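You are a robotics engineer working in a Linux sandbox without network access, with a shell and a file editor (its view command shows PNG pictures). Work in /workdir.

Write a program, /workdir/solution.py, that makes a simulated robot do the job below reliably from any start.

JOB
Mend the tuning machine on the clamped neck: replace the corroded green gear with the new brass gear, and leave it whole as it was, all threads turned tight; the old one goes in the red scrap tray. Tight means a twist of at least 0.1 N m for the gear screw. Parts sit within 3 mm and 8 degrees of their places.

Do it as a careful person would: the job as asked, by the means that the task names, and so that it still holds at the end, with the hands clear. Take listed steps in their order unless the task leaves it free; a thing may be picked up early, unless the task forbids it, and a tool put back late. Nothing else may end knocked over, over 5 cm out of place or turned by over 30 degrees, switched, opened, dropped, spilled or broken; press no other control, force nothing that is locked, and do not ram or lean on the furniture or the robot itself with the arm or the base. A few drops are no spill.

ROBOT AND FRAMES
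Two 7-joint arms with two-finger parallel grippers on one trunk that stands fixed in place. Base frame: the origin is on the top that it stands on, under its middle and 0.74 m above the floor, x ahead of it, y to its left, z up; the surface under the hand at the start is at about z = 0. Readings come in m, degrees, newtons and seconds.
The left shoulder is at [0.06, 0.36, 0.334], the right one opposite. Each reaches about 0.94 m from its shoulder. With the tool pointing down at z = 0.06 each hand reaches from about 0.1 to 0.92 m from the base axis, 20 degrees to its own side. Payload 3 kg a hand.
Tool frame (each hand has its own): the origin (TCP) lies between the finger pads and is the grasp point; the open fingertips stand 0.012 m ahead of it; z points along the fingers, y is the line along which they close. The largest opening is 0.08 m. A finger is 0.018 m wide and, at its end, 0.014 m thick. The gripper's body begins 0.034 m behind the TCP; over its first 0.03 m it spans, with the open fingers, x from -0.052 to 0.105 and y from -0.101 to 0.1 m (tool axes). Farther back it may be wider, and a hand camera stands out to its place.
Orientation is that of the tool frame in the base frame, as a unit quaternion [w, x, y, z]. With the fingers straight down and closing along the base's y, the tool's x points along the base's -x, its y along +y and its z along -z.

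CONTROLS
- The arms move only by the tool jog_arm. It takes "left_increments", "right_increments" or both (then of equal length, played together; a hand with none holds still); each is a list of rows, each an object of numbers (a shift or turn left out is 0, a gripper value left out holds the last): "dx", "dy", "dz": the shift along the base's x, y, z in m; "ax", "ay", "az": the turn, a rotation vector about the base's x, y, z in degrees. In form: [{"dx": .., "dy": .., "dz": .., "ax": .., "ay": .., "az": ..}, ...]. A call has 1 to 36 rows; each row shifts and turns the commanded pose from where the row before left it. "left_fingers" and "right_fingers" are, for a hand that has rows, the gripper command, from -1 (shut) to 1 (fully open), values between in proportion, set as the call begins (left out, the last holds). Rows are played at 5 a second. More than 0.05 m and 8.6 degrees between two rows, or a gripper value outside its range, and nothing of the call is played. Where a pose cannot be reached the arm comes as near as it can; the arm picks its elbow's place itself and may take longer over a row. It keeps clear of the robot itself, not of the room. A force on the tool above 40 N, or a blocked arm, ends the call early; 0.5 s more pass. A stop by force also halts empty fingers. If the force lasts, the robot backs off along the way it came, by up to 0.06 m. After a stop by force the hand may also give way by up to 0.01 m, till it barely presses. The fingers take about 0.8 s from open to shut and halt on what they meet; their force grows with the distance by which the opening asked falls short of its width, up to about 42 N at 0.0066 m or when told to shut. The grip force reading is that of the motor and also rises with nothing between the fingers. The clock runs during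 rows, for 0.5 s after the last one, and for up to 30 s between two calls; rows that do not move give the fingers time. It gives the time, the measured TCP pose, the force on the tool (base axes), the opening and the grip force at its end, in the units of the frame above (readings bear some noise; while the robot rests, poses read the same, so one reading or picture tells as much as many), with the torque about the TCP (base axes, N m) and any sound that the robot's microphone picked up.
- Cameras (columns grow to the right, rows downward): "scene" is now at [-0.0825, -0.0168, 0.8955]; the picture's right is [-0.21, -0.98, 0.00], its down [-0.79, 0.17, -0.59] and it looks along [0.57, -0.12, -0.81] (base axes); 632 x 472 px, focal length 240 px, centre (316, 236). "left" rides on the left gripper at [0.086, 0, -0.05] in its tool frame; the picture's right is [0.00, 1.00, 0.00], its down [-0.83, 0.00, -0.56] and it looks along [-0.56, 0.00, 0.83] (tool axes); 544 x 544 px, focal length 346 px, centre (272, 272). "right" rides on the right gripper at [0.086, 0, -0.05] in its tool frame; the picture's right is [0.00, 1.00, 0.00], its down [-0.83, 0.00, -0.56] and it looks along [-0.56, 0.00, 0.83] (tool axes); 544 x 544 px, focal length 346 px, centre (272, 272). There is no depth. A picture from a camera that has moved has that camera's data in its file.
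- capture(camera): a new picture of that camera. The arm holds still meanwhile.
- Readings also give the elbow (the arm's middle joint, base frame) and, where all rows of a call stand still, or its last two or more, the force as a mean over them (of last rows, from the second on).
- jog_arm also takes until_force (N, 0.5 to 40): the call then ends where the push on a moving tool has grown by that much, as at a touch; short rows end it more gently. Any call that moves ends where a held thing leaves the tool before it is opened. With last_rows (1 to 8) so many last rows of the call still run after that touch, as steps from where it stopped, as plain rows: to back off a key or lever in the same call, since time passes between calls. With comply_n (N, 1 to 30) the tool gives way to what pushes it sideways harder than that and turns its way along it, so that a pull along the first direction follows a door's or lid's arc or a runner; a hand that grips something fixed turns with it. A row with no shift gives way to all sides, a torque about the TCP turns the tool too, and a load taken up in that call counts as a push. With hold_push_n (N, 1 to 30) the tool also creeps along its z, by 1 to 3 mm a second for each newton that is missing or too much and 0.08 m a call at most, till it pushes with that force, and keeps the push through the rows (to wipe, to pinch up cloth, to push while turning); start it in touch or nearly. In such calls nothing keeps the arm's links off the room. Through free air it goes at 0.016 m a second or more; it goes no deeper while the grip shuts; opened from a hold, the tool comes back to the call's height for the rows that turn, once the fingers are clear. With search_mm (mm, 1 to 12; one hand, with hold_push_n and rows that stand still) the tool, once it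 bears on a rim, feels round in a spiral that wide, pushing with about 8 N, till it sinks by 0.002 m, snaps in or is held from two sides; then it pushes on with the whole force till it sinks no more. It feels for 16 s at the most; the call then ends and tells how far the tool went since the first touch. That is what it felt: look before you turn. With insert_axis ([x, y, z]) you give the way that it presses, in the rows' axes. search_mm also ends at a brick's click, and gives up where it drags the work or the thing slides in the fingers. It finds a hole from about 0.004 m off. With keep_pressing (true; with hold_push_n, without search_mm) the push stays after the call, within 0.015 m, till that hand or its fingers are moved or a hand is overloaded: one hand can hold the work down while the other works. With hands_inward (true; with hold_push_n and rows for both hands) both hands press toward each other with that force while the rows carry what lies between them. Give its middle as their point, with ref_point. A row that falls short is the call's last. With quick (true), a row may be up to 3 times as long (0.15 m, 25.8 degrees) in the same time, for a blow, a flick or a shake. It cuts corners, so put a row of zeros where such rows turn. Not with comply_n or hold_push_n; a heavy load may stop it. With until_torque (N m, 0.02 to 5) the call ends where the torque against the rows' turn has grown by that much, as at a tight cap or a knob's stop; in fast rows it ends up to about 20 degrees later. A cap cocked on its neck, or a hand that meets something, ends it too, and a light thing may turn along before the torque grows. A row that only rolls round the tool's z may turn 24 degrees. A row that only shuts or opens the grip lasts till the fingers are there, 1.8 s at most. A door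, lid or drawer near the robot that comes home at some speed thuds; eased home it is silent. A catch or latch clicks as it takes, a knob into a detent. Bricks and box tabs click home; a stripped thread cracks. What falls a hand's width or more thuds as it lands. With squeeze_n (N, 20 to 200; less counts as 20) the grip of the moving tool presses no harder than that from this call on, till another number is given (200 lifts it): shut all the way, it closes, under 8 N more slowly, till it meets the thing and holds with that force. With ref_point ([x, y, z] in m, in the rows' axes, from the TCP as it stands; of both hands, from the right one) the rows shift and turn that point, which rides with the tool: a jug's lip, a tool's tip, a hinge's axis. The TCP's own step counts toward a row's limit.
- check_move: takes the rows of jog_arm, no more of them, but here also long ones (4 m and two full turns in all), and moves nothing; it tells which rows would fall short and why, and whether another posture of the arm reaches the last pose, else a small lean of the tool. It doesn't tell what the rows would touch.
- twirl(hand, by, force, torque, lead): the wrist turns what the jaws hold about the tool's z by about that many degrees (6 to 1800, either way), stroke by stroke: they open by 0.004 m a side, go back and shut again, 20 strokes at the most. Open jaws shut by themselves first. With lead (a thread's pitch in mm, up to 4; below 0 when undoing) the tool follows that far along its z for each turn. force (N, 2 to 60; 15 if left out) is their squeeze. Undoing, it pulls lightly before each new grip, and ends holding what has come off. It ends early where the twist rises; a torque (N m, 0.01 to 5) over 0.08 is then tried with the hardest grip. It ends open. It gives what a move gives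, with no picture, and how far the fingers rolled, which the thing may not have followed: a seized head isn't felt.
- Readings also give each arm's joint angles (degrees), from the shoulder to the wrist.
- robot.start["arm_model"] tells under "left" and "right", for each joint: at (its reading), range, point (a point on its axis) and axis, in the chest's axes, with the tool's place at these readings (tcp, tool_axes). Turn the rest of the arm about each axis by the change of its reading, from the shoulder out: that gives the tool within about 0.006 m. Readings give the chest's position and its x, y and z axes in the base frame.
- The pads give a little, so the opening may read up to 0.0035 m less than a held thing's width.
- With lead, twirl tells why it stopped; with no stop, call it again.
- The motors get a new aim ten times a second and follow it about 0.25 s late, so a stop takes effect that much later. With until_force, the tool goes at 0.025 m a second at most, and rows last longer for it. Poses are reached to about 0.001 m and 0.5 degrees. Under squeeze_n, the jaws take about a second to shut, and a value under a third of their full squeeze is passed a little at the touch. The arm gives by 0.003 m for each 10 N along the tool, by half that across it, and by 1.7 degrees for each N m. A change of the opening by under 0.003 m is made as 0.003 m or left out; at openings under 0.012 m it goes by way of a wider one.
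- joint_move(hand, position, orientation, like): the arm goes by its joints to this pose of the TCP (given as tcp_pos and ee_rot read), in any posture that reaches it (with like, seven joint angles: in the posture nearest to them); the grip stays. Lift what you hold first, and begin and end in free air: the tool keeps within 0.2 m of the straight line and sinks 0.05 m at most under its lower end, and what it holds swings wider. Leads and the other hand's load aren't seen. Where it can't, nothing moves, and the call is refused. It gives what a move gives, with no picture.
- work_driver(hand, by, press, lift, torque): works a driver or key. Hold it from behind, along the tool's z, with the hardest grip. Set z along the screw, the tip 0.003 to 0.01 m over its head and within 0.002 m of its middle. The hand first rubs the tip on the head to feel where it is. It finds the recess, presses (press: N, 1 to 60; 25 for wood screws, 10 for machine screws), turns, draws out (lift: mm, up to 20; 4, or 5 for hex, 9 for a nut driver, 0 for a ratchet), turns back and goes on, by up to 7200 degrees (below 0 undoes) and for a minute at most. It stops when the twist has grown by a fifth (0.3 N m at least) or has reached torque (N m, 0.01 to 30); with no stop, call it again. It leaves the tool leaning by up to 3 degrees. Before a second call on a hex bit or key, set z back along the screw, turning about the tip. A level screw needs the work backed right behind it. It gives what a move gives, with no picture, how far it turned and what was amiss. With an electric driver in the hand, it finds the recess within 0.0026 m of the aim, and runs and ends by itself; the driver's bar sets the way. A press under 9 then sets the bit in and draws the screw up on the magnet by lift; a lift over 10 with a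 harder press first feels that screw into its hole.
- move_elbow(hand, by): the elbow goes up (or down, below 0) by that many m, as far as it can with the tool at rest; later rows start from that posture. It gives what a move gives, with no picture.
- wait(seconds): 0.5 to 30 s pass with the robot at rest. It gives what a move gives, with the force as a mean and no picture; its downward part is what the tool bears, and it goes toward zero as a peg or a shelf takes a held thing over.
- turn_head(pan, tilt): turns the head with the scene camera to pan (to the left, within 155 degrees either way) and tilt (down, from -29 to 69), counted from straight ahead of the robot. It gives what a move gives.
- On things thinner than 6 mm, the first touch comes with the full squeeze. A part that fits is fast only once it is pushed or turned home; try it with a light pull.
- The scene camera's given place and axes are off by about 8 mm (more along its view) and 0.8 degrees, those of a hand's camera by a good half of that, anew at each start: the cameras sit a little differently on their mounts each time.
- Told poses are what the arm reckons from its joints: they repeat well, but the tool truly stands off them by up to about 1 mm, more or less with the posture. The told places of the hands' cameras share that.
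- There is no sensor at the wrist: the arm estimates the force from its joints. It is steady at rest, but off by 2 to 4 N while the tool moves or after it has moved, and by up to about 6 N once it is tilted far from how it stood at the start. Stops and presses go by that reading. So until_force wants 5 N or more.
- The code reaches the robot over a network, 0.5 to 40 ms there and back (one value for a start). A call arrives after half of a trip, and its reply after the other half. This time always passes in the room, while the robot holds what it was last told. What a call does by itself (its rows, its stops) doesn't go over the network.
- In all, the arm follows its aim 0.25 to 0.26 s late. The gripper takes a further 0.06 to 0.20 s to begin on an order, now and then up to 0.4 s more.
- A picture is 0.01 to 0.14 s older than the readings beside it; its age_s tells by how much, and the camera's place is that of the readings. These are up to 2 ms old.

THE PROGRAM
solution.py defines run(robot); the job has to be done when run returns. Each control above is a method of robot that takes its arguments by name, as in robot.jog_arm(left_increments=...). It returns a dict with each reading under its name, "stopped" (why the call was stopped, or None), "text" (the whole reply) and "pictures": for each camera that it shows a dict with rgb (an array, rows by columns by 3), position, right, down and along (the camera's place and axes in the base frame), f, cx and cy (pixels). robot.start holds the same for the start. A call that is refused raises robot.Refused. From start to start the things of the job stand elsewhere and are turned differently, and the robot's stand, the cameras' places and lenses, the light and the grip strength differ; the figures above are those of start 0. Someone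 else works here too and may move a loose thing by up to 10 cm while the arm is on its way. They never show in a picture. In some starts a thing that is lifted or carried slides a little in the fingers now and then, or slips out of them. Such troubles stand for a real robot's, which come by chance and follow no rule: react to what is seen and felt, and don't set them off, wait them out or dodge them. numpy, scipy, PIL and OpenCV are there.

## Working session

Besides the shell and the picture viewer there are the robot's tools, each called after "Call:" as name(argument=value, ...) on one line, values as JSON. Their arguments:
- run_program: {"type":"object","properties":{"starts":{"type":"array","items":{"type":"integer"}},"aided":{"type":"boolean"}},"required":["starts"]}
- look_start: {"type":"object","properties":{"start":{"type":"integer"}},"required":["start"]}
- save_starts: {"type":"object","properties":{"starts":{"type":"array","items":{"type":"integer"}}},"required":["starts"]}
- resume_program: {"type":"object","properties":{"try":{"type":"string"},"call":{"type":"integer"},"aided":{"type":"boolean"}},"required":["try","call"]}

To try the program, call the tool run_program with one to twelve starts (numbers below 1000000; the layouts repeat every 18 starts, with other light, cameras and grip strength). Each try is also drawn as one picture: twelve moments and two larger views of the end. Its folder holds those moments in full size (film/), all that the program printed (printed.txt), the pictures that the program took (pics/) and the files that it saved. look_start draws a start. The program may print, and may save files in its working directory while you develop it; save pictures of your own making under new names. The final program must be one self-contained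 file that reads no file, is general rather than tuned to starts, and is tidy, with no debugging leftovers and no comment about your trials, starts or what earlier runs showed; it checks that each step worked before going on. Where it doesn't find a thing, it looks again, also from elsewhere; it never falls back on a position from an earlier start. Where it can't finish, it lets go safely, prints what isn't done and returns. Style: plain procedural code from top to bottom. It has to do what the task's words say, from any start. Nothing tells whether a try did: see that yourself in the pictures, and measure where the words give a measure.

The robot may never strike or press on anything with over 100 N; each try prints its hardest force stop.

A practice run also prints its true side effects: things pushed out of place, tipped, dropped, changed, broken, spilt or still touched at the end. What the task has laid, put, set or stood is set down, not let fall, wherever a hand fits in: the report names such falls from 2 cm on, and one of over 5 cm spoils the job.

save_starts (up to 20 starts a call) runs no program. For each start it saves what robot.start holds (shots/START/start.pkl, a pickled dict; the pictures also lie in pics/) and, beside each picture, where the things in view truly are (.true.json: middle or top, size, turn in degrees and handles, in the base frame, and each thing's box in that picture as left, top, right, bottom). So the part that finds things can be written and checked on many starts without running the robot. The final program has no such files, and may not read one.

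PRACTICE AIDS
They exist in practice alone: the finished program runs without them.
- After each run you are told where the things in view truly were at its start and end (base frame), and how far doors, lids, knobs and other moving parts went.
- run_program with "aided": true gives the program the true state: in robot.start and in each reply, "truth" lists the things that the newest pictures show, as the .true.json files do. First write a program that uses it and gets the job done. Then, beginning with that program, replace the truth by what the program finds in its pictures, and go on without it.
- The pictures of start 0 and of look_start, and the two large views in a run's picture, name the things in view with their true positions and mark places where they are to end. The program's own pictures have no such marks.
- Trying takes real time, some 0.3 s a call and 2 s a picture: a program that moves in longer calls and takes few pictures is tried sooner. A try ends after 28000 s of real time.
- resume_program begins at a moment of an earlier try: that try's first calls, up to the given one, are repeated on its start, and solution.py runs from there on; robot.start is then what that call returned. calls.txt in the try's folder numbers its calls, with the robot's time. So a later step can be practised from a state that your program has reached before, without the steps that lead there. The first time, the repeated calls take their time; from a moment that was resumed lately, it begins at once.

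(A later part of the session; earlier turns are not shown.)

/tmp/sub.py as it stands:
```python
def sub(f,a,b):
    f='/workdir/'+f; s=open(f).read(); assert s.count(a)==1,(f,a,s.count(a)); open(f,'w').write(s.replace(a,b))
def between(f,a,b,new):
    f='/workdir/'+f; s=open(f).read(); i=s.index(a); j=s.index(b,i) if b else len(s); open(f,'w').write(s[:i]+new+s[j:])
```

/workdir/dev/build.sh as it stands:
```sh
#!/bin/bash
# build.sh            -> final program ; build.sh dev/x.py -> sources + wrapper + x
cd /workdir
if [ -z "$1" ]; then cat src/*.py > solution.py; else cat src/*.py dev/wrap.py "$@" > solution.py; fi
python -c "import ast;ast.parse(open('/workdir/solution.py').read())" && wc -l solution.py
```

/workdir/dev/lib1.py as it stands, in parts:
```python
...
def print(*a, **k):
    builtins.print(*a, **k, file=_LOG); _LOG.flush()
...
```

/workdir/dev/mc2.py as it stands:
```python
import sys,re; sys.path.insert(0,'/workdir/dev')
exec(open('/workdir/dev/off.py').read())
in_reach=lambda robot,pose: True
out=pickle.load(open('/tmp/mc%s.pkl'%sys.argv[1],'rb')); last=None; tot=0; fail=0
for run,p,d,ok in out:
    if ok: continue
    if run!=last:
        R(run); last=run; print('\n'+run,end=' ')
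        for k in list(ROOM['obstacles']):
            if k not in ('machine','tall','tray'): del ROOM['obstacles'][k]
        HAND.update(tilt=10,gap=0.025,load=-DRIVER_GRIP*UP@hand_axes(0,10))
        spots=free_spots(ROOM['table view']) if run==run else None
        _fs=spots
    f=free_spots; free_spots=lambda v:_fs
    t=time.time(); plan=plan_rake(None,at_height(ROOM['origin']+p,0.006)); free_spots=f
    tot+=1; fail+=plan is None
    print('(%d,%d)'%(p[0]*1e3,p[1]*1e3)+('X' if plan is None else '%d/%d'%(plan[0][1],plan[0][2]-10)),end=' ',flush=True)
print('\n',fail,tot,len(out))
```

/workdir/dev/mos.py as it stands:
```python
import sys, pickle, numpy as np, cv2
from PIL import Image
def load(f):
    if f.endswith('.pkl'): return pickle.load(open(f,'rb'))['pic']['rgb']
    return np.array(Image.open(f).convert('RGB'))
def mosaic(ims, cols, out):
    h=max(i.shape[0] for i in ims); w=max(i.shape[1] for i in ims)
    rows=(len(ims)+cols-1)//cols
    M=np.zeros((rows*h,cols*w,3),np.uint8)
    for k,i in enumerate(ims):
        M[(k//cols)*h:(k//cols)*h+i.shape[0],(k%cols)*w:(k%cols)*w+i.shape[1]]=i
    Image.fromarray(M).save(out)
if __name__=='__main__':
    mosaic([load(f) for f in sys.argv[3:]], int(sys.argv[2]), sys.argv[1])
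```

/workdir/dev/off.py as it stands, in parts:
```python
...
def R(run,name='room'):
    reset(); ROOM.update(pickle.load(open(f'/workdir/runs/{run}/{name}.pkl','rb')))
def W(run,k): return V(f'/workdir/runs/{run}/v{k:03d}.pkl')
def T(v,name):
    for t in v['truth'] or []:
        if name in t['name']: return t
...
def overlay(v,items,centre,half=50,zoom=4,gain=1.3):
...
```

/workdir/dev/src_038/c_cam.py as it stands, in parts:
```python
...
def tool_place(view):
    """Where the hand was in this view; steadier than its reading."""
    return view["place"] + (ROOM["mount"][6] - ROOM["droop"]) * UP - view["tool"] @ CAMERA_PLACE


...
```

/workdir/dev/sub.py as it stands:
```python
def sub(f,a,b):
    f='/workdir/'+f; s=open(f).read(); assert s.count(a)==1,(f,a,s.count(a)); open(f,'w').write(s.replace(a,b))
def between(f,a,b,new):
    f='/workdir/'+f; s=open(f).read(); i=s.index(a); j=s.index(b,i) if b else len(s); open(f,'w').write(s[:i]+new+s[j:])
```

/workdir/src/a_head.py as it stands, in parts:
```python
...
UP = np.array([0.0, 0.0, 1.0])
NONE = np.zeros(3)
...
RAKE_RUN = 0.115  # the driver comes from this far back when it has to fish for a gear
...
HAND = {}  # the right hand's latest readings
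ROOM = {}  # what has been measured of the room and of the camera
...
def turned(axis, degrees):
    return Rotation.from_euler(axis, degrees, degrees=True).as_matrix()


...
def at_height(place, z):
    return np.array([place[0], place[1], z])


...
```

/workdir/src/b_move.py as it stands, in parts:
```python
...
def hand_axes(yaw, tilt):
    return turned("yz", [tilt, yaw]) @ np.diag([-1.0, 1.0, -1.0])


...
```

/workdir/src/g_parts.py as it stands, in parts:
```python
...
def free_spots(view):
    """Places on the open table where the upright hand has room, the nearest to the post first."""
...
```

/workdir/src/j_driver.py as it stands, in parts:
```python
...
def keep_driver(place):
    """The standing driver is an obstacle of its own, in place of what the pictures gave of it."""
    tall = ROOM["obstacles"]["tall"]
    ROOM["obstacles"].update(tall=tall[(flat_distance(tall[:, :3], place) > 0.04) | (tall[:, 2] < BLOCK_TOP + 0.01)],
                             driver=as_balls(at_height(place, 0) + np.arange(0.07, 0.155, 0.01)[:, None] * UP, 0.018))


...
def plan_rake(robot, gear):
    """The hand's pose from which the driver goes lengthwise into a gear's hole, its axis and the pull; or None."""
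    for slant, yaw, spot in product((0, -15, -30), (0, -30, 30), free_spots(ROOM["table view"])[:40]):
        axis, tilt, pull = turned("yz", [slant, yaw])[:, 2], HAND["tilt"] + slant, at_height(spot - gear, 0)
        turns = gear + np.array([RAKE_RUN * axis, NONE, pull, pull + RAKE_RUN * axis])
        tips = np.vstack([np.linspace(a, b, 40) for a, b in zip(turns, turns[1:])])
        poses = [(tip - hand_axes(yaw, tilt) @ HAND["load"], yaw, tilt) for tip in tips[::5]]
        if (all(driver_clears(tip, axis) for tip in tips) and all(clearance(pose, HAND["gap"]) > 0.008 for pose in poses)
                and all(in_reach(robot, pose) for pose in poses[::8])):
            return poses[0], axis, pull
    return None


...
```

```bash
cd /workdir && export OMP_NUM_THREADS=1 OPENBLAS_NUM_THREADS=1; python - <<'E'
import sys; sys.path.insert(0,'dev')
from sub import *
between('src/j_driver.py','    for slant, yaw, spot in product','        if (all(driver_clears','''    for slant, spot in product((0, -15, -30), free_spots(ROOM["table view"])[:60]):
        axis, tilt, pull = turned("y", slant)[:, 2], HAND["tilt"] + slant, at_height(spot - gear, 0)
        turns = gear + np.array([RAKE_RUN * axis, NONE, pull, pull + RAKE_RUN * axis])
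        tips = np.vstack([np.linspace(a, b, 40) for a, b in zip(turns, turns[1:])])
        poses = [(tip - hand_axes(0, tilt) @ HAND["load"], 0, tilt) for tip in tips[::5]]
''')
sub('dev/mc2.py',"        HAND.update(tilt=10","        keep_driver(ROOM['origin']+[-0.335,-0.091,0]); ROOM['obstacles'].pop('driver')\n        HAND.update(tilt=10")
E
(python dev/mc2.py 0 > /tmp/a.txt &  python dev/mc2.py 1 > /tmp/b.txt; wait); cat /tmp/a.txt /tmp/b.txt | sed -E 's/\([-0-9,]*\)0\/-?[0-9]+ //g' | cut -c1-600
```

```text
038_start45 (-2,65)X (-5,89)X (-28,2)X (-14,20)X (-34,50)X (-5,42)X 
038_start47 (-40,-14)X 
038_start49 (-43,43)X (-13,43)X (-16,67)X (-80,-43)X (-40,-19)X (-25,-1)X (-16,20)X 
038_start51 (-33,51)X 
038_start53 (-285,-70)X (-271,-89)X 
021_start1 
020_start3 (-23,-46)X (-37,-27)X (-101,-181)X (-78,-178)X (-56,-169)X 
020_start5 
 22 95 596

038_start44 (-12,-38)X (-26,-19)X (-45,-5)X (-105,-141)X (-113,-170)X (-90,-143)X (-90,-173)X (-74,-141)X (-66,-170)X (-60,-135)X (-45,-161)X 
038_start46 
038_start48 (-39,42)X 
038_start52 
038_start54 (-18,12)X (11,12)X (-20,28)X (8,36)X (-26,42)X (0,57)X (-35,55)X (-14,76)X (-35,-29)X (-43,-7)X (-26,-17)X (0,-32)X (-20,-2)X (8,-10)X 
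022_start20 (-295,-59)X (-281,-77)X (-262,-92)X 
020_start4 (-285,-62)X (-315,-62)X (-264,-72)X (-283,-77)X (-312,-85)X (-260,-82)X (-277,-92)X (-303,-107)X (-267,-104)X (-289,-126)X (-255,-114)X 
022_start6 (13,-71)X (4,-49)X (-9,-31)X (-28,-16)X 
 44 106 592
```

```bash
cd /workdir && dev/build.sh dev/full.py
```

```text
1552 solution.py
```

Call:
run_program(starts=[24,8,55,56,57,58,59,60,61,63,65,72], aided=true)

```text
start 24: the program ran to its end; ended at 697 s after 550 calls; force stops 0; side effects: none; picture: runs/043_start24/film.png
truly, at the start (base frame, m): new brass gear middle [0.505, -0.35, 0.004], turned -76.0 degrees; thick gear washer middle [0.579, -0.255, 0.072], turned 180.0 degrees; gear screw middle [0.579, -0.255, 0.071], turned -180.0 degrees; corroded green gear middle [0.579, -0.255, 0.066], turned 180.0 degrees; tray top [0.502, -0.21, 0.004], turned -56.0 degrees; leaflet middle [0.349, -0.589, 0.133], turned 174.0 degrees; green cross screwdriver middle [0.244, -0.346, 0.082], turned -180.0 degrees; red scrap tray middle [0.502, -0.21, 0.011], turned -56.0 degrees
truly, at the end (base frame, m): thick gear washer middle [0.58, -0.255, 0.072], turned 163.0 degrees; gear screw middle [0.579, -0.255, 0.071], turned 94.0 degrees; corroded green gear middle [0.486, -0.209, 0.008], turned 91.0 degrees; tray top [0.5, -0.213, 0.004], turned -55.0 degrees; green cross screwdriver middle [0.243, -0.344, 0.082], turned 176.0 degrees; leaflet middle [0.349, -0.589, 0.133], turned 174.0 degrees; red scrap tray middle [0.5, -0.213, 0.011], turned -55.0 degrees
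The new gear is on, its screw is tight and the old gear lies in the tray.

start 8: the program ran to its end; ended at 703 s after 573 calls; force stops 0; side effects: none; picture: runs/043_start8/film.png
truly, at the start (base frame, m): new brass gear middle [0.54, -0.189, 0.004], turned -133.0 degrees; thick gear washer middle [0.629, -0.105, 0.072], turned 180.0 degrees; gear screw middle [0.629, -0.105, 0.071], turned -180.0 degrees; corroded green gear middle [0.629, -0.105, 0.066], turned 180.0 degrees; tray top [0.501, 0.005, 0.004], turned 54.0 degrees; leaflet middle [0.411, -0.388, 0.133], turned -171.0 degrees; green cross screwdriver middle [0.294, -0.196, 0.082], turned -180.0 degrees; red scrap tray middle [0.501, 0.005, 0.011], turned 54.0 degrees
truly, at the end (base frame, m): corroded green gear middle [0.501, 0.005, 0.008], turned 75.0 degrees; tray top [0.501, 0.005, 0.004], turned 54.0 degrees; green cross screwdriver middle [0.293, -0.195, 0.082], turned 178.0 degrees; leaflet middle [0.411, -0.388, 0.133], turned -171.0 degrees; red scrap tray middle [0.501, 0.005, 0.011], turned 54.0 degrees
The new gear is on, its screw is tight and the old gear lies in the tray.

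start 55: the program ran to its end; ended at 624 s after 498 calls; force stops 0; side effects: none; picture: runs/043_start55/film.png
truly, at the start (base frame, m): new brass gear middle [0.37, -0.052, 0.004], turned 5.0 degrees; thick gear washer middle [0.629, -0.105, 0.072], turned 180.0 degrees; gear screw middle [0.629, -0.105, 0.071], turned 180.0 degrees; corroded green gear middle [0.629, -0.105, 0.066], turned 180.0 degrees; tray top [0.453, -0.189, 0.004], turned -41.0 degrees; leaflet middle [0.396, -0.396, 0.133], turned 177.0 degrees; green cross screwdriver middle [0.294, -0.196, 0.082], turned 180.0 degrees; red scrap tray middle [0.453, -0.189, 0.011], turned -41.0 degrees
truly, at the end (base frame, m): thick gear washer middle [0.63, -0.105, 0.072], turned -174.0 degrees; gear screw middle [0.629, -0.105, 0.071], turned 88.0 degrees; corroded green gear middle [0.453, -0.189, 0.008], turned 105.0 degrees; tray top [0.453, -0.189, 0.004], turned -41.0 degrees; green cross screwdriver middle [0.293, -0.195, 0.082], turned 175.0 degrees; leaflet middle [0.396, -0.396, 0.133], turned 177.0 degrees; red scrap tray middle [0.453, -0.189, 0.011], turned -41.0 degrees
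The new gear is on, its screw is tight and the old gear lies in the tray.

start 56: the program ran to its end; ended at 707 s after 548 calls; force stops 0; side effects: none; picture: runs/043_start56/film.png
truly, at the start (base frame, m): new brass gear middle [0.412, -0.12, 0.004], turned -79.0 degrees; thick gear washer middle [0.629, -0.105, 0.072], turned 180.0 degrees; gear screw middle [0.629, -0.105, 0.071], turned -180.0 degrees; corroded green gear middle [0.629, -0.105, 0.066], turned 180.0 degrees; tray top [0.549, -0.138, 0.004], turned 63.0 degrees; leaflet middle [0.396, -0.371, 0.133], turned -178.0 degrees; green cross screwdriver middle [0.294, -0.196, 0.082], turned -180.0 degrees; red scrap tray middle [0.549, -0.138, 0.011], turned 63.0 degrees
truly, at the end (base frame, m): thick gear washer middle [0.63, -0.104, 0.072], turned -178.0 degrees; gear screw middle [0.629, -0.105, 0.071], turned 67.0 degrees; corroded green gear middle [0.545, -0.145, 0.008], turned 94.0 degrees; tray top [0.549, -0.138, 0.004], turned 63.0 degrees; green cross screwdriver middle [0.293, -0.195, 0.082], turned 178.0 degrees; leaflet middle [0.396, -0.371, 0.133], turned -178.0 degrees; red scrap tray middle [0.549, -0.138, 0.011], turned 63.0 degrees
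The new gear is on, its screw is tight and the old gear lies in the tray.

start 57: the program ran to its end; ended at 651 s after 518 calls; force stops 0; side effects: none; picture: runs/043_start57/film.png
truly, at the start (base frame, m): new brass gear middle [0.526, -0.196, 0.004], turned 164.0 degrees; corroded green gear middle [0.629, -0.105, 0.066], turned 180.0 degrees; tray top [0.396, -0.074, 0.004], turned 155.0 degrees; leaflet middle [0.416, -0.4, 0.133], turned 179.0 degrees; green cross screwdriver middle [0.294, -0.196, 0.082], turned 180.0 degrees; red scrap tray middle [0.396, -0.074, 0.011], turned 155.0 degrees
truly, at the end (base frame, m): corroded green gear middle [0.397, -0.074, 0.008], turned -180.0 degrees; tray top [0.396, -0.074, 0.004], turned 155.0 degrees; green cross screwdriver middle [0.293, -0.195, 0.082], turned -179.0 degrees; leaflet middle [0.416, -0.4, 0.133], turned 179.0 degrees; red scrap tray middle [0.396, -0.074, 0.011], turned 155.0 degrees
The new gear is on, its screw is tight and the old gear lies in the tray.

start 58: the program ran to its end; ended at 673 s after 540 calls; force stops 0; side effects: none; picture: runs/043_start58/film.png
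truly, at the start (base frame, m): new brass gear middle [0.404, -0.166, 0.004], turned -76.0 degrees; thick gear washer middle [0.629, -0.105, 0.072], turned 180.0 degrees; gear screw middle [0.629, -0.105, 0.071], turned -180.0 degrees; corroded green gear middle [0.629, -0.105, 0.066], turned 180.0 degrees; tray top [0.518, -0.063, 0.004], turned -99.0 degrees; leaflet middle [0.396, -0.421, 0.133], turned 177.0 degrees; red scrap tray middle [0.518, -0.063, 0.011], turned -99.0 degrees; green cross screwdriver middle [0.294, -0.196, 0.082], turned -180.0 degrees
truly, at the end (base frame, m): thick gear washer middle [0.629, -0.106, 0.072], turned -149.0 degrees; gear screw middle [0.629, -0.105, 0.071], turned 104.0 degrees; corroded green gear middle [0.499, -0.062, 0.008], turned 75.0 degrees; tray top [0.518, -0.063, 0.004], turned -99.0 degrees; green cross screwdriver middle [0.293, -0.195, 0.082], turned 179.0 degrees; leaflet middle [0.396, -0.421, 0.133], turned 177.0 degrees; red scrap tray middle [0.518, -0.063, 0.011], turned -99.0 degrees
The new gear is on, its screw is tight and the old gear lies in the tray.

start 59: the program ran to its end; ended at 602 s after 492 calls; force stops 0; side effects: none; picture: runs/043_start59/film.png
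truly, at the start (base frame, m): new brass gear middle [0.46, -0.129, 0.004], turned -46.0 degrees; thick gear washer middle [0.629, -0.105, 0.072], turned 180.0 degrees; gear screw middle [0.629, -0.105, 0.071], turned -180.0 degrees; corroded green gear middle [0.629, -0.105, 0.066], turned 180.0 degrees; tray top [0.498, -0.03, 0.004], turned -4.0 degrees; leaflet middle [0.394, -0.39, 0.133], turned 175.0 degrees; green cross screwdriver middle [0.294, -0.196, 0.082], turned -180.0 degrees; red scrap tray middle [0.498, -0.03, 0.011], turned -4.0 degrees
truly, at the end (base frame, m): thick gear washer middle [0.63, -0.105, 0.072], turned -155.0 degrees; gear screw middle [0.629, -0.105, 0.071], turned 96.0 degrees; corroded green gear middle [0.5, -0.031, 0.008], turned 45.0 degrees; tray top [0.498, -0.03, 0.004], turned -4.0 degrees; green cross screwdriver middle [0.293, -0.196, 0.082], turned 176.0 degrees; leaflet middle [0.394, -0.39, 0.133], turned 175.0 degrees; red scrap tray middle [0.498, -0.03, 0.011], turned -4.0 degrees
The new gear is on, its screw is tight and the old gear lies in the tray.

start 60: the program ran to its end; ended at 729 s after 570 calls; force stops 0; side effects: none; picture: runs/043_start60/film.png
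truly, at the start (base frame, m): new brass gear middle [0.505, -0.35, 0.004], turned -76.0 degrees; thick gear washer middle [0.579, -0.255, 0.072], turned 180.0 degrees; gear screw middle [0.579, -0.255, 0.071], turned 180.0 degrees; corroded green gear middle [0.579, -0.255, 0.066], turned 180.0 degrees; tray top [0.502, -0.21, 0.004], turned -56.0 degrees; leaflet middle [0.348, -0.589, 0.133], turned 174.0 degrees; red scrap tray middle [0.502, -0.21, 0.011], turned -56.0 degrees; green cross screwdriver middle [0.244, -0.346, 0.082], turned 180.0 degrees
truly, at the end (base frame, m): thick gear washer middle [0.579, -0.256, 0.072], turned -165.0 degrees; gear screw middle [0.579, -0.255, 0.071], turned 71.0 degrees; corroded green gear middle [0.485, -0.207, 0.008], turned 92.0 degrees; tray top [0.501, -0.212, 0.004], turned -55.0 degrees; green cross screwdriver middle [0.243, -0.343, 0.082], turned -175.0 degrees; leaflet middle [0.348, -0.589, 0.133], turned 174.0 degrees; red scrap tray middle [0.501, -0.212, 0.011], turned -55.0 degrees
The new gear is on, its screw is tight and the old gear lies in the tray.

start 61: the program ran to its end; ended at 661 s after 528 calls; force stops 0; side effects: none; picture: runs/043_start61/film.png
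truly, at the start (base frame, m): new brass gear middle [0.428, 0.011, 0.004], turned 40.0 degrees; thick gear washer middle [0.629, -0.055, 0.072], turned 180.0 degrees; gear screw middle [0.629, -0.055, 0.071], turned 180.0 degrees; corroded green gear middle [0.629, -0.055, 0.066], turned 180.0 degrees; tray top [0.55, -0.005, 0.004], turned 96.0 degrees; green cross screwdriver middle [0.294, -0.146, 0.082], turned 180.0 degrees; leaflet middle [0.388, -0.391, 0.133], turned -179.0 degrees; red scrap tray middle [0.55, -0.005, 0.011], turned 96.0 degrees
truly, at the end (base frame, m): thick gear washer middle [0.612, -0.023, 0.062], turned -150.0 degrees; corroded green gear middle [0.54, 0.005, 0.008], turned 75.0 degrees; tray top [0.55, -0.005, 0.004], turned 96.0 degrees; green cross screwdriver middle [0.295, -0.144, 0.082], turned 178.0 degrees; leaflet middle [0.388, -0.391, 0.133], turned -179.0 degrees; red scrap tray middle [0.55, -0.005, 0.011], turned 96.0 degrees
The new gear is on, its screw is tight and the old gear lies in the tray.

start 63: the program ran to its end; ended at 708 s after 557 calls; force stops 0; side effects: none; picture: runs/043_start63/film.png
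truly, at the start (base frame, m): new brass gear middle [0.538, 0.01, 0.004], turned 160.0 degrees; thick gear washer middle [0.629, -0.055, 0.072], turned 180.0 degrees; gear screw middle [0.629, -0.055, 0.071], turned 180.0 degrees; corroded green gear middle [0.629, -0.055, 0.066], turned 180.0 degrees; tray top [0.442, -0.009, 0.004], turned -57.0 degrees; leaflet middle [0.389, -0.344, 0.133], turned -178.0 degrees; green cross screwdriver middle [0.294, -0.146, 0.082], turned 180.0 degrees; red scrap tray middle [0.442, -0.009, 0.011], turned -57.0 degrees
truly, at the end (base frame, m): new brass gear middle [0.629, -0.055, 0.066], turned 90.0 degrees; thick gear washer middle [0.629, -0.055, 0.072], turned -169.0 degrees; gear screw middle [0.629, -0.055, 0.071], turned 108.0 degrees; corroded green gear middle [0.442, -0.009, 0.008], turned 149.0 degrees; tray top [0.442, -0.009, 0.004], turned -57.0 degrees; green cross screwdriver middle [0.294, -0.146, 0.082], turned -176.0 degrees; leaflet middle [0.389, -0.344, 0.133], turned -178.0 degrees; red scrap tray middle [0.442, -0.009, 0.011], turned -57.0 degrees
The new gear is on, its screw is tight and the old gear lies in the tray.

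start 65: the program ran to its end; ended at 604 s after 506 calls; force stops 0; side effects: none; picture: runs/043_start65/film.png
truly, at the start (base frame, m): new brass gear middle [0.512, -0.115, 0.004], turned 18.0 degrees; thick gear washer middle [0.629, -0.055, 0.072], turned 180.0 degrees; gear screw middle [0.629, -0.055, 0.071], turned -180.0 degrees; corroded green gear middle [0.629, -0.055, 0.066], turned 180.0 degrees; tray top [0.419, 0.024, 0.004], turned 69.0 degrees; leaflet middle [0.399, -0.345, 0.133], turned -178.0 degrees; green cross screwdriver middle [0.294, -0.146, 0.082], turned -180.0 degrees; red scrap tray middle [0.419, 0.024, 0.011], turned 69.0 degrees
truly, at the end (base frame, m): corroded green gear middle [0.419, 0.024, 0.008], turned 105.0 degrees; tray top [0.419, 0.024, 0.004], turned 69.0 degrees; green cross screwdriver middle [0.292, -0.146, 0.082], turned -177.0 degrees; leaflet middle [0.399, -0.345, 0.133], turned -178.0 degrees; red scrap tray middle [0.419, 0.024, 0.011], turned 69.0 degrees
The new gear is on, its screw is tight and the old gear lies in the tray.

start 72: the program ran to its end; ended at 690 s after 545 calls; force stops 0; side effects: none; picture: runs/043_start72/film.png
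truly, at the start (base frame, m): new brass gear middle [0.551, -0.192, 0.004], turned -3.0 degrees; thick gear washer middle [0.629, -0.205, 0.072], turned 180.0 degrees; gear screw middle [0.629, -0.205, 0.071], turned 180.0 degrees; corroded green gear middle [0.629, -0.205, 0.066], turned 180.0 degrees; tray top [0.401, -0.208, 0.004], turned -172.0 degrees; leaflet middle [0.408, -0.5, 0.133], turned -173.0 degrees; green cross screwdriver middle [0.294, -0.296, 0.082], turned 180.0 degrees; red scrap tray middle [0.401, -0.208, 0.011], turned -172.0 degrees
truly, at the end (base frame, m): corroded green gear middle [0.4, -0.209, 0.008], turned 165.0 degrees; tray top [0.4, -0.208, 0.004], turned -172.0 degrees; green cross screwdriver middle [0.295, -0.296, 0.082], turned 178.0 degrees; leaflet middle [0.408, -0.5, 0.133], turned -173.0 degrees; red scrap tray middle [0.4, -0.208, 0.011], turned -172.0 degrees
The new gear is on, its screw is tight and the old gear lies in the tray.
```

```bash
cd /workdir && awk '/> put_back_screw/{p=1} p' runs/043_start61/log.txt | sed 's/(right hand): //; s/the force on the tool changed by as much as was asked[^(]*/TOUCH /; s/stopped in //; s/; the commanded pose is now the measured one//; s/   */  /g' | grep -v -E "resting_pose|fit_part" | cut -c1-200; grep GRIP runs/043_start61/log.txt
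```

```text
 279  357.5  > put_back_screw 
 279  357.5  > locate  washer
 289  368.3  = part_in_views washer [v56, v57, v58] [(-130.5 -79.7 2.0)] 0.5 -> [(-130.7 -79.7 2.0), h0.0 l0.0]
 289  368.3  < locate  -> [[(-130.7 -79.7 2.0), h0.0 l0.0], [v56, v57, v58]]
 289  368.3  TRUE thick gear washer (-130.7 -80.3 2.0) 166.0 0
 289  368.3  TRUE gear screw (-130.7 -79.3 7.0) 122.0 0
 289  368.3  = post_seen v56 -> (0.0 0.0 0.0)
 289  368.3  = post_seen v57 -> (0.0 0.0 0.0)
 289  368.3  = post_seen v58 -> (0.0 0.0 0.0)
 289  368.3  = on_post washer [(-130.7 -79.7 2.0), h0.0 l0.0] [v56, v57, v58] 0.07 -> False
 290  368.3  = plan_grasp  washer [(-130.7 -79.7 2.0), h0.0 l0.0] -> [[(-130.7 -79.7 12.7), 49.6, 0], (-130.7 -79.7 47.7), 0.027]
 290  368.3  > pick_up  washer [(-130.7 -79.7 2.0), h0.0 l0.0] [[(-130.7 -79.7 12.7), 49.6, 0], (-130.7 -79.7 47.7), 0.027]
 298  381.8  = take_hold  washer [(-130.7 -79.7 2.0), h0.0 l0.0] [[(-130.7 -79.7 12.7), 49.6, 0], (-130.7 -79.7 47.7), 0.027] -> True
 299  384.1  < pick_up  -> True
 299  384.1  > put_on_post  washer 0.07
 304  389.2  = post_seen v60 -> (0.2 -0.1 -0.0)
 305  394.9  STOP row 26 TOUCH (0.4 0.6 83.9) [-0.1, 0.0, 0.4] 0.016
 307  397.2  < put_on_post  -> True
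 307  397.2  > locate  washer
 317  407.9  = part_in_views washer [v61, v62, v63] [(0.3 0.7 72.8)] 0.5 -> [(0.1 0.9 72.0), h0.0 l0.0]
 317  407.9  < locate  -> [[(0.1 0.9 72.0), h0.0 l0.0], [v61, v62, v63]]
 317  407.9  TRUE thick gear washer (-0.7 0.7 72.0) -156.0 0
 317  407.9  TRUE gear screw (-0.7 -0.3 75.0) 163.0 0
 317  407.9  = post_seen v61 -> (0.1 -0.1 0.2)
 317  407.9  = post_seen v62 -> (0.4 0.2 0.0)
 317  407.9  = post_seen v63 -> (-0.1 0.2 -0.2)
 317  407.9  = on_post washer [(0.1 0.9 72.0), h0.0 l0.0] [v61, v62, v63] 0.07 -> True
 317  407.9  < put_back_screw  -> None
 317  407.9  > run_screw_home 
 317  407.9  > turn_screw  7 True
 322  415.3  = post_seen v64 -> (-0.1 -0.1 -0.1)
 325  417.2  = post_seen v65 -> (-0.1 -0.1 -0.1)
 328  419.0  = post_seen v66 -> (0.1 0.1 -0.1)
 332  423.4  = post_seen v67 -> (0.0 -0.0 -0.2)
 335  425.2  = post_seen v68 -> (-0.1 0.2 -0.3)
 379  493.5  < turn_screw  -> True
 379  493.5  TRUE gear screw (-0.7 -0.3 71.0) 175.0 0
 384  497.3  = post_seen v69 -> (0.3 0.2 -0.5)
 387  499.1  = post_seen v70 -> (0.3 0.1 -0.5)
 390  501.0  = post_seen v71 -> (0.1 -0.1 -0.3)
 392  506.3  STOP row 20 TOUCH (0.5 0.0 89.9) [-1.2, 0.4, 0.7] 0.0
 394  508.0  = feel_head  -> 0.0779
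 394  508.0  < run_screw_home  -> None
 394  508.0  > tighten_screw 
 394  508.0  > find_driver 
 405  520.1  < find_driver  -> [(-335.2 -91.5 133.0), h28.2 l0.0]
 405  520.1  > plan_driver  [(-335.2 -91.5 133.0), h28.2 l0.0]
 409  520.1  < plan_driver  -> [(-335.2 -91.5 133.0), -1.847, 10]
 409  520.1  > take_driver  [(-335.2 -91.5 133.0), -1.847, 10]
 416  536.7  < take_driver  -> True
 416  536.7  > drive_screw 
 418  542.9  TRUE load [  -1.4  -0.7 -129.1] centre in hand [ -0.3  0.1 -51.3] room (-0.7 -0.3 192.0) yaw -16.0 tilt 0 [0.114, 0.269] gap 0.0248 screw 175.0
 421  545.0  = post_seen v76 -> (-0.1 -0.1 0.1)
 424  546.8  = post_seen v77 -> (-0.1 -0.2 -0.1)
 427  548.6  = post_seen v78 -> (0.1 -0.3 -0.1)
 429  554.0  STOP row 20 TOUCH (1.9 0.2 205.1) [-0.8, -1.9, 0.8] 0.0248
 431  556.6  idle 0.35
 485  599.1  to yaw 60 tw  [10 15 21  7 10 19 38 84] sd 0.062 Fz [4 3] z [204.6 203.6]
 485  599.1  < drive_screw  -> 0.2617
 485  599.1  > put_back_driver 
 486  602.0  JM [25.5, 25.9, 4.8, 94.2, -8.6, 68.2, -32.5] [19.6, -31.9, 20.4, 160.7, 19.8, 59.3, 26.5]
 487  602.0  JM done [19.8, -31.5, 20.1, 160.5, 19.6, 59.3, 26.5] [-0.0429, -0.3668, 0.6438] 0.0248
 491  607.1  TRUE load [  5.7  -0.9 -130.7] centre in hand [  1.3  -0.5 -52. ] room (-334.7 -92.3 191.0) yaw 179.0 tilt 2 [0.113, 0.269] gap 0.0248 screw 163.0
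 498  617.9  STOP row 23 TOUCH (-340.4 -89.3 172.0) [0.3, 0.7, 2.2] 0.0248
 502  623.8  TRUE load [  6.1  -0.8 -131.5] centre in hand [  1.4  -0.7 -51.2] room (-334.7 -92.3 192.0) yaw 179.0 tilt 2 [0.114, 0.27] gap 0.0248 screw 163.0
 514  640.9  STOP row 12 TOUCH (-340.1 -88.7 141.5) [4.3, 1.4, -5.9] 0.0248
 516  648.2  < put_back_driver  -> None
 516  648.2  > find_driver 
 526  657.8  < find_driver  -> [(-333.6 -88.2 133.0), h24.7 l0.0]
 526  657.8  < tighten_screw  -> None
 526  657.8  TRUE end centre in hand [ -38.  31.3 -141.3] room (-334.7 -89.3 82.0) yaw 178.0 tilt 1 [0.004, 0.159] gap 0.0796 screw 163.0
 526  657.8  TRUE new brass gear (-0.7 -0.3 66.0) 90.0 0
 526  657.8  TRUE thick gear washer (-17.7 31.7 62.0) -150.0 0
 526  657.8  TRUE gear screw (-0.7 -0.3 71.0) 163.0 0
 528  660.9  END
  94  102.6      GRIP 37.3
```

View /workdir/runs/043_start61/film.png

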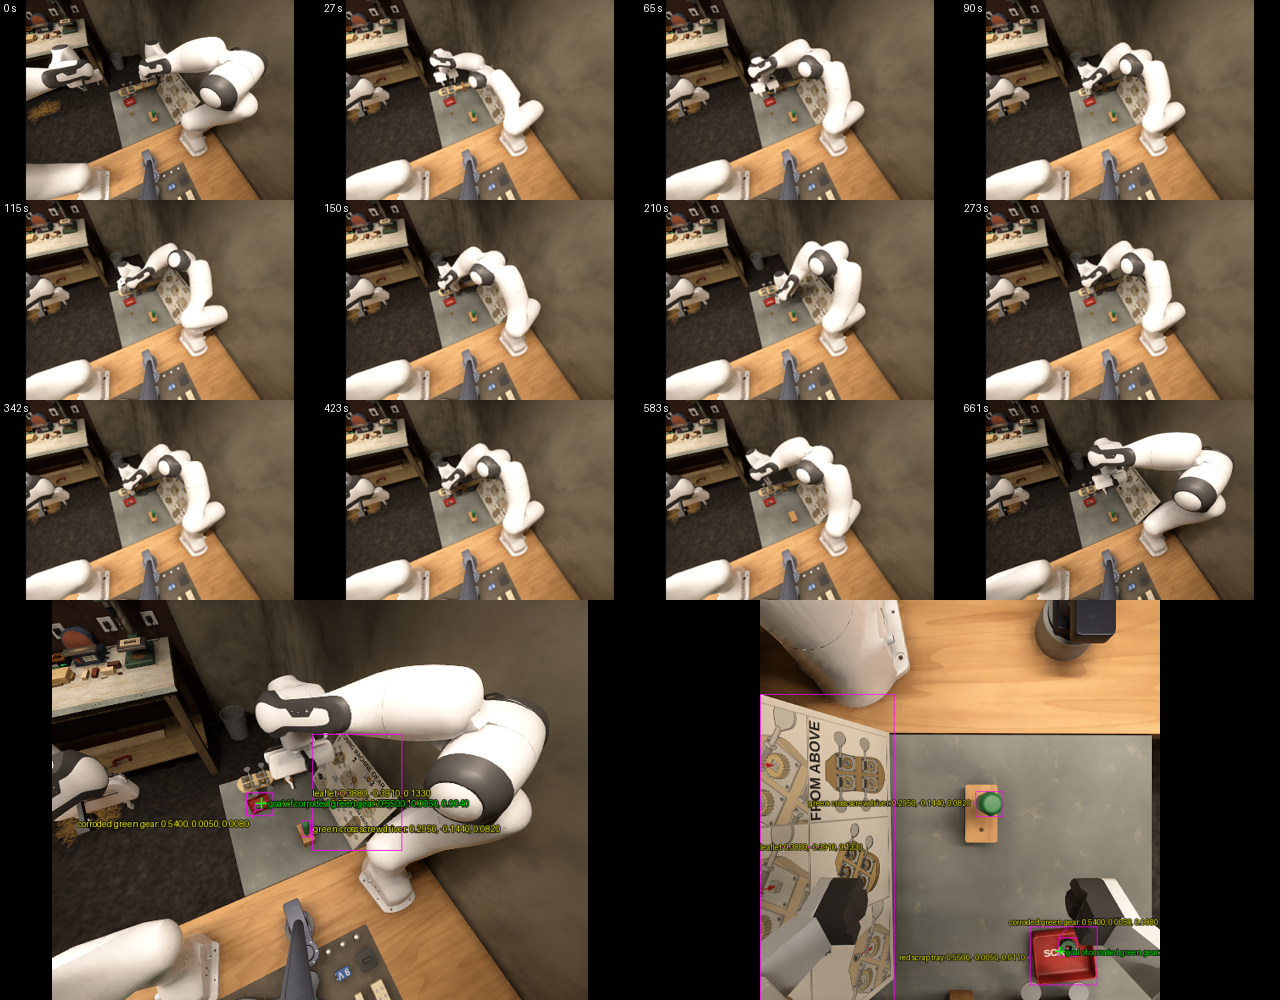

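```bash
cd /workdir && export OMP_NUM_THREADS=1 OPENBLAS_NUM_THREADS=1; cat > /tmp/w.py <<'E'
import sys; sys.path.insert(0,'/workdir/dev')
exec(open('/workdir/dev/off.py').read())
run='043_start61'; R(run); ims=[]
for k in range(61,82):
    v=W(run,k); print(k, (tool_place(v)-ROOM['origin'])*1e3, [(n,np.round((np.array(T(v,n)['centre'])-ROOM['origin'])*1e3,1).tolist(),T(v,n)['yaw'],T(v,n)['tilt']) for n in ('washer','gear screw') if T(v,n)])
    if k in (63,66,67,68,69,71): ims.append(overlay(v,[],ROOM['origin']+0.072*UP,half=130,zoom=2,gain=1.2)[:,:,:])
from PIL import Image
Image.fromarray(np.vstack([np.hstack(ims[:3]),np.hstack(ims[3:])])).resize((1200,800)).save('/workdir/pics/w61.png')
E
python /tmp/w.py; sed -n 329,380p runs/043_start61/calls.txt | tr '\n' ';'
```

```text
61 [ 39.0822  27.9832 140.2753] [('washer', [-0.7, 0.7, 72.0], -156.0, 0), ('gear screw', [-0.7, -0.3, 75.0], 163.0, 0)]
62 [ 43.3575 -29.3631 142.8682] [('washer', [-0.7, 0.7, 72.0], -156.0, 0), ('gear screw', [-0.7, -0.3, 75.0], 163.0, 0)]
63 [ -4.2514   0.1841 154.2426] [('washer', [-0.7, 0.7, 72.0], -156.0, 0), ('gear screw', [-0.7, -0.3, 75.0], 163.0, 0)]
64 [  0.1172  -0.6278 100.7314] [('washer', [-0.7, 0.7, 72.0], -156.0, 0), ('gear screw', [-0.7, -0.3, 75.0], 163.0, 0)]
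65 [  0.1171  -0.6236 100.7383] [('washer', [-0.7, 0.7, 72.0], -156.0, 0), ('gear screw', [-0.7, -0.3, 75.0], 163.0, 0)]
66 [  0.638    0.3635 100.7297] [('washer', [-0.7, 0.7, 72.0], -156.0, 0), ('gear screw', [-0.7, -0.3, 75.0], 163.0, 0)]
67 [-0.6741  0.0882 86.6628] [('washer', [-0.7, 0.7, 72.0], -156.0, 0), ('gear screw', [-0.7, -0.3, 75.0], 163.0, 0)]
68 [ 0.1131 -0.0255 86.5327] [('washer', [-0.7, 0.7, 72.0], -156.0, 0), ('gear screw', [-0.7, -0.3, 75.0], 163.0, 0)]
69 [  0.7713   0.2625 100.5587] [('washer', [-17.7, 31.7, 62.0], -150.0, 0), ('gear screw', [-0.7, -0.3, 71.0], 175.0, 0)]
70 [  0.7671   0.2633 100.4574] [('washer', [-17.7, 31.7, 62.0], -150.0, 0), ('gear screw', [-0.7, -0.3, 71.0], 175.0, 0)]
71 [ -0.4143  -0.172  100.4117] [('washer', [-17.7, 31.7, 62.0], -150.0, 0), ('gear screw', [-0.7, -0.3, 71.0], 175.0, 0)]
72 [-236.8168  -47.3395  370.7287] [('washer', [-17.7, 31.7, 62.0], -150.0, 0), ('gear screw', [-0.7, -0.3, 71.0], 175.0, 0)]
73 [-297.4168  -64.6255  224.5287] [('washer', [-17.7, 31.7, 62.0], -150.0, 0)]
74 [-295.791  -123.8476  223.0079] [('washer', [-17.7, 31.7, 62.0], -150.0, 0)]
75 [-335.4753  -92.2779  241.8939] [('washer', [-17.7, 31.7, 62.0], -150.0, 0), ('gear screw', [-0.7, -0.3, 71.0], 175.0, 0)]
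76 [ -0.0647   0.1074 231.3474] [('washer', [-17.7, 31.7, 62.0], -150.0, 0), ('gear screw', [-0.7, -0.3, 71.0], 175.0, 0)]
77 [  2.1563   0.2087 230.824 ] [('washer', [-17.7, 31.7, 62.0], -150.0, 0), ('gear screw', [-0.7, -0.3, 71.0], 175.0, 0)]
78 [  1.456    0.5205 230.728 ] [('washer', [-17.7, 31.7, 62.0], -150.0, 0), ('gear screw', [-0.7, -0.3, 71.0], 175.0, 0)]
79 [-335.7759  -91.9394  242.7749] [('washer', [-17.7, 31.7, 62.0], -150.0, 0), ('gear screw', [-0.7, -0.3, 71.0], 163.0, 0)]
80 [-335.5729  -91.329   200.378 ] [('washer', [-17.7, 31.7, 62.0], -150.0, 0)]
81 [-340.5832  -89.0314  200.0659] [('washer', [-17.7, 31.7, 62.0], -150.0, 0)]
329 419.8 s jog_arm;330 422.3 s jog_arm;331 423.4 s wait;332 423.4 s capture;333 424.2 s jog_arm;334 425.2 s wait;335 425.2 s capture;336 427.0 s jog_arm;337 428.1 s jog_arm;338 428.9 s jog_arm;339 431.6 s jog_arm;340 432.7 s jog_arm;341 433.4 s jog_arm;342 436.4 s jog_arm;343 437.9 s jog_arm;344 438.6 s jog_arm;345 441.5 s jog_arm;346 443.0 s jog_arm;347 443.9 s jog_arm;348 446.6 s jog_arm;349 447.7 s jog_arm;350 448.4 s jog_arm;351 451.2 s jog_arm;352 452.3 s jog_arm;353 453.0 s jog_arm;354 455.8 s jog_arm;355 456.9 s jog_arm;356 457.6 s jog_arm;357 460.4 s jog_arm;358 461.5 s jog_arm;359 462.2 s jog_arm;360 465.1 s jog_arm;361 466.2 s jog_arm;362 466.9 s jog_arm;363 469.6 s jog_arm;364 471.2 s jog_arm;365 471.9 s jog_arm;366 474.7 s jog_arm;367 475.8 s jog_arm;368 476.5 s jog_arm;369 479.2 s jog_arm;370 480.4 s jog_arm;371 481.1 s jog_arm;372 483.9 s jog_arm;373 485.2 s jog_arm;374 485.9 s jog_arm;375 488.7 s jog_arm;376 490.3 s jog_arm;377 491.0 s jog_arm;378 492.8 s jog_arm;379 493.5 s jog_arm;380 494.8 s jog_arm;
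```

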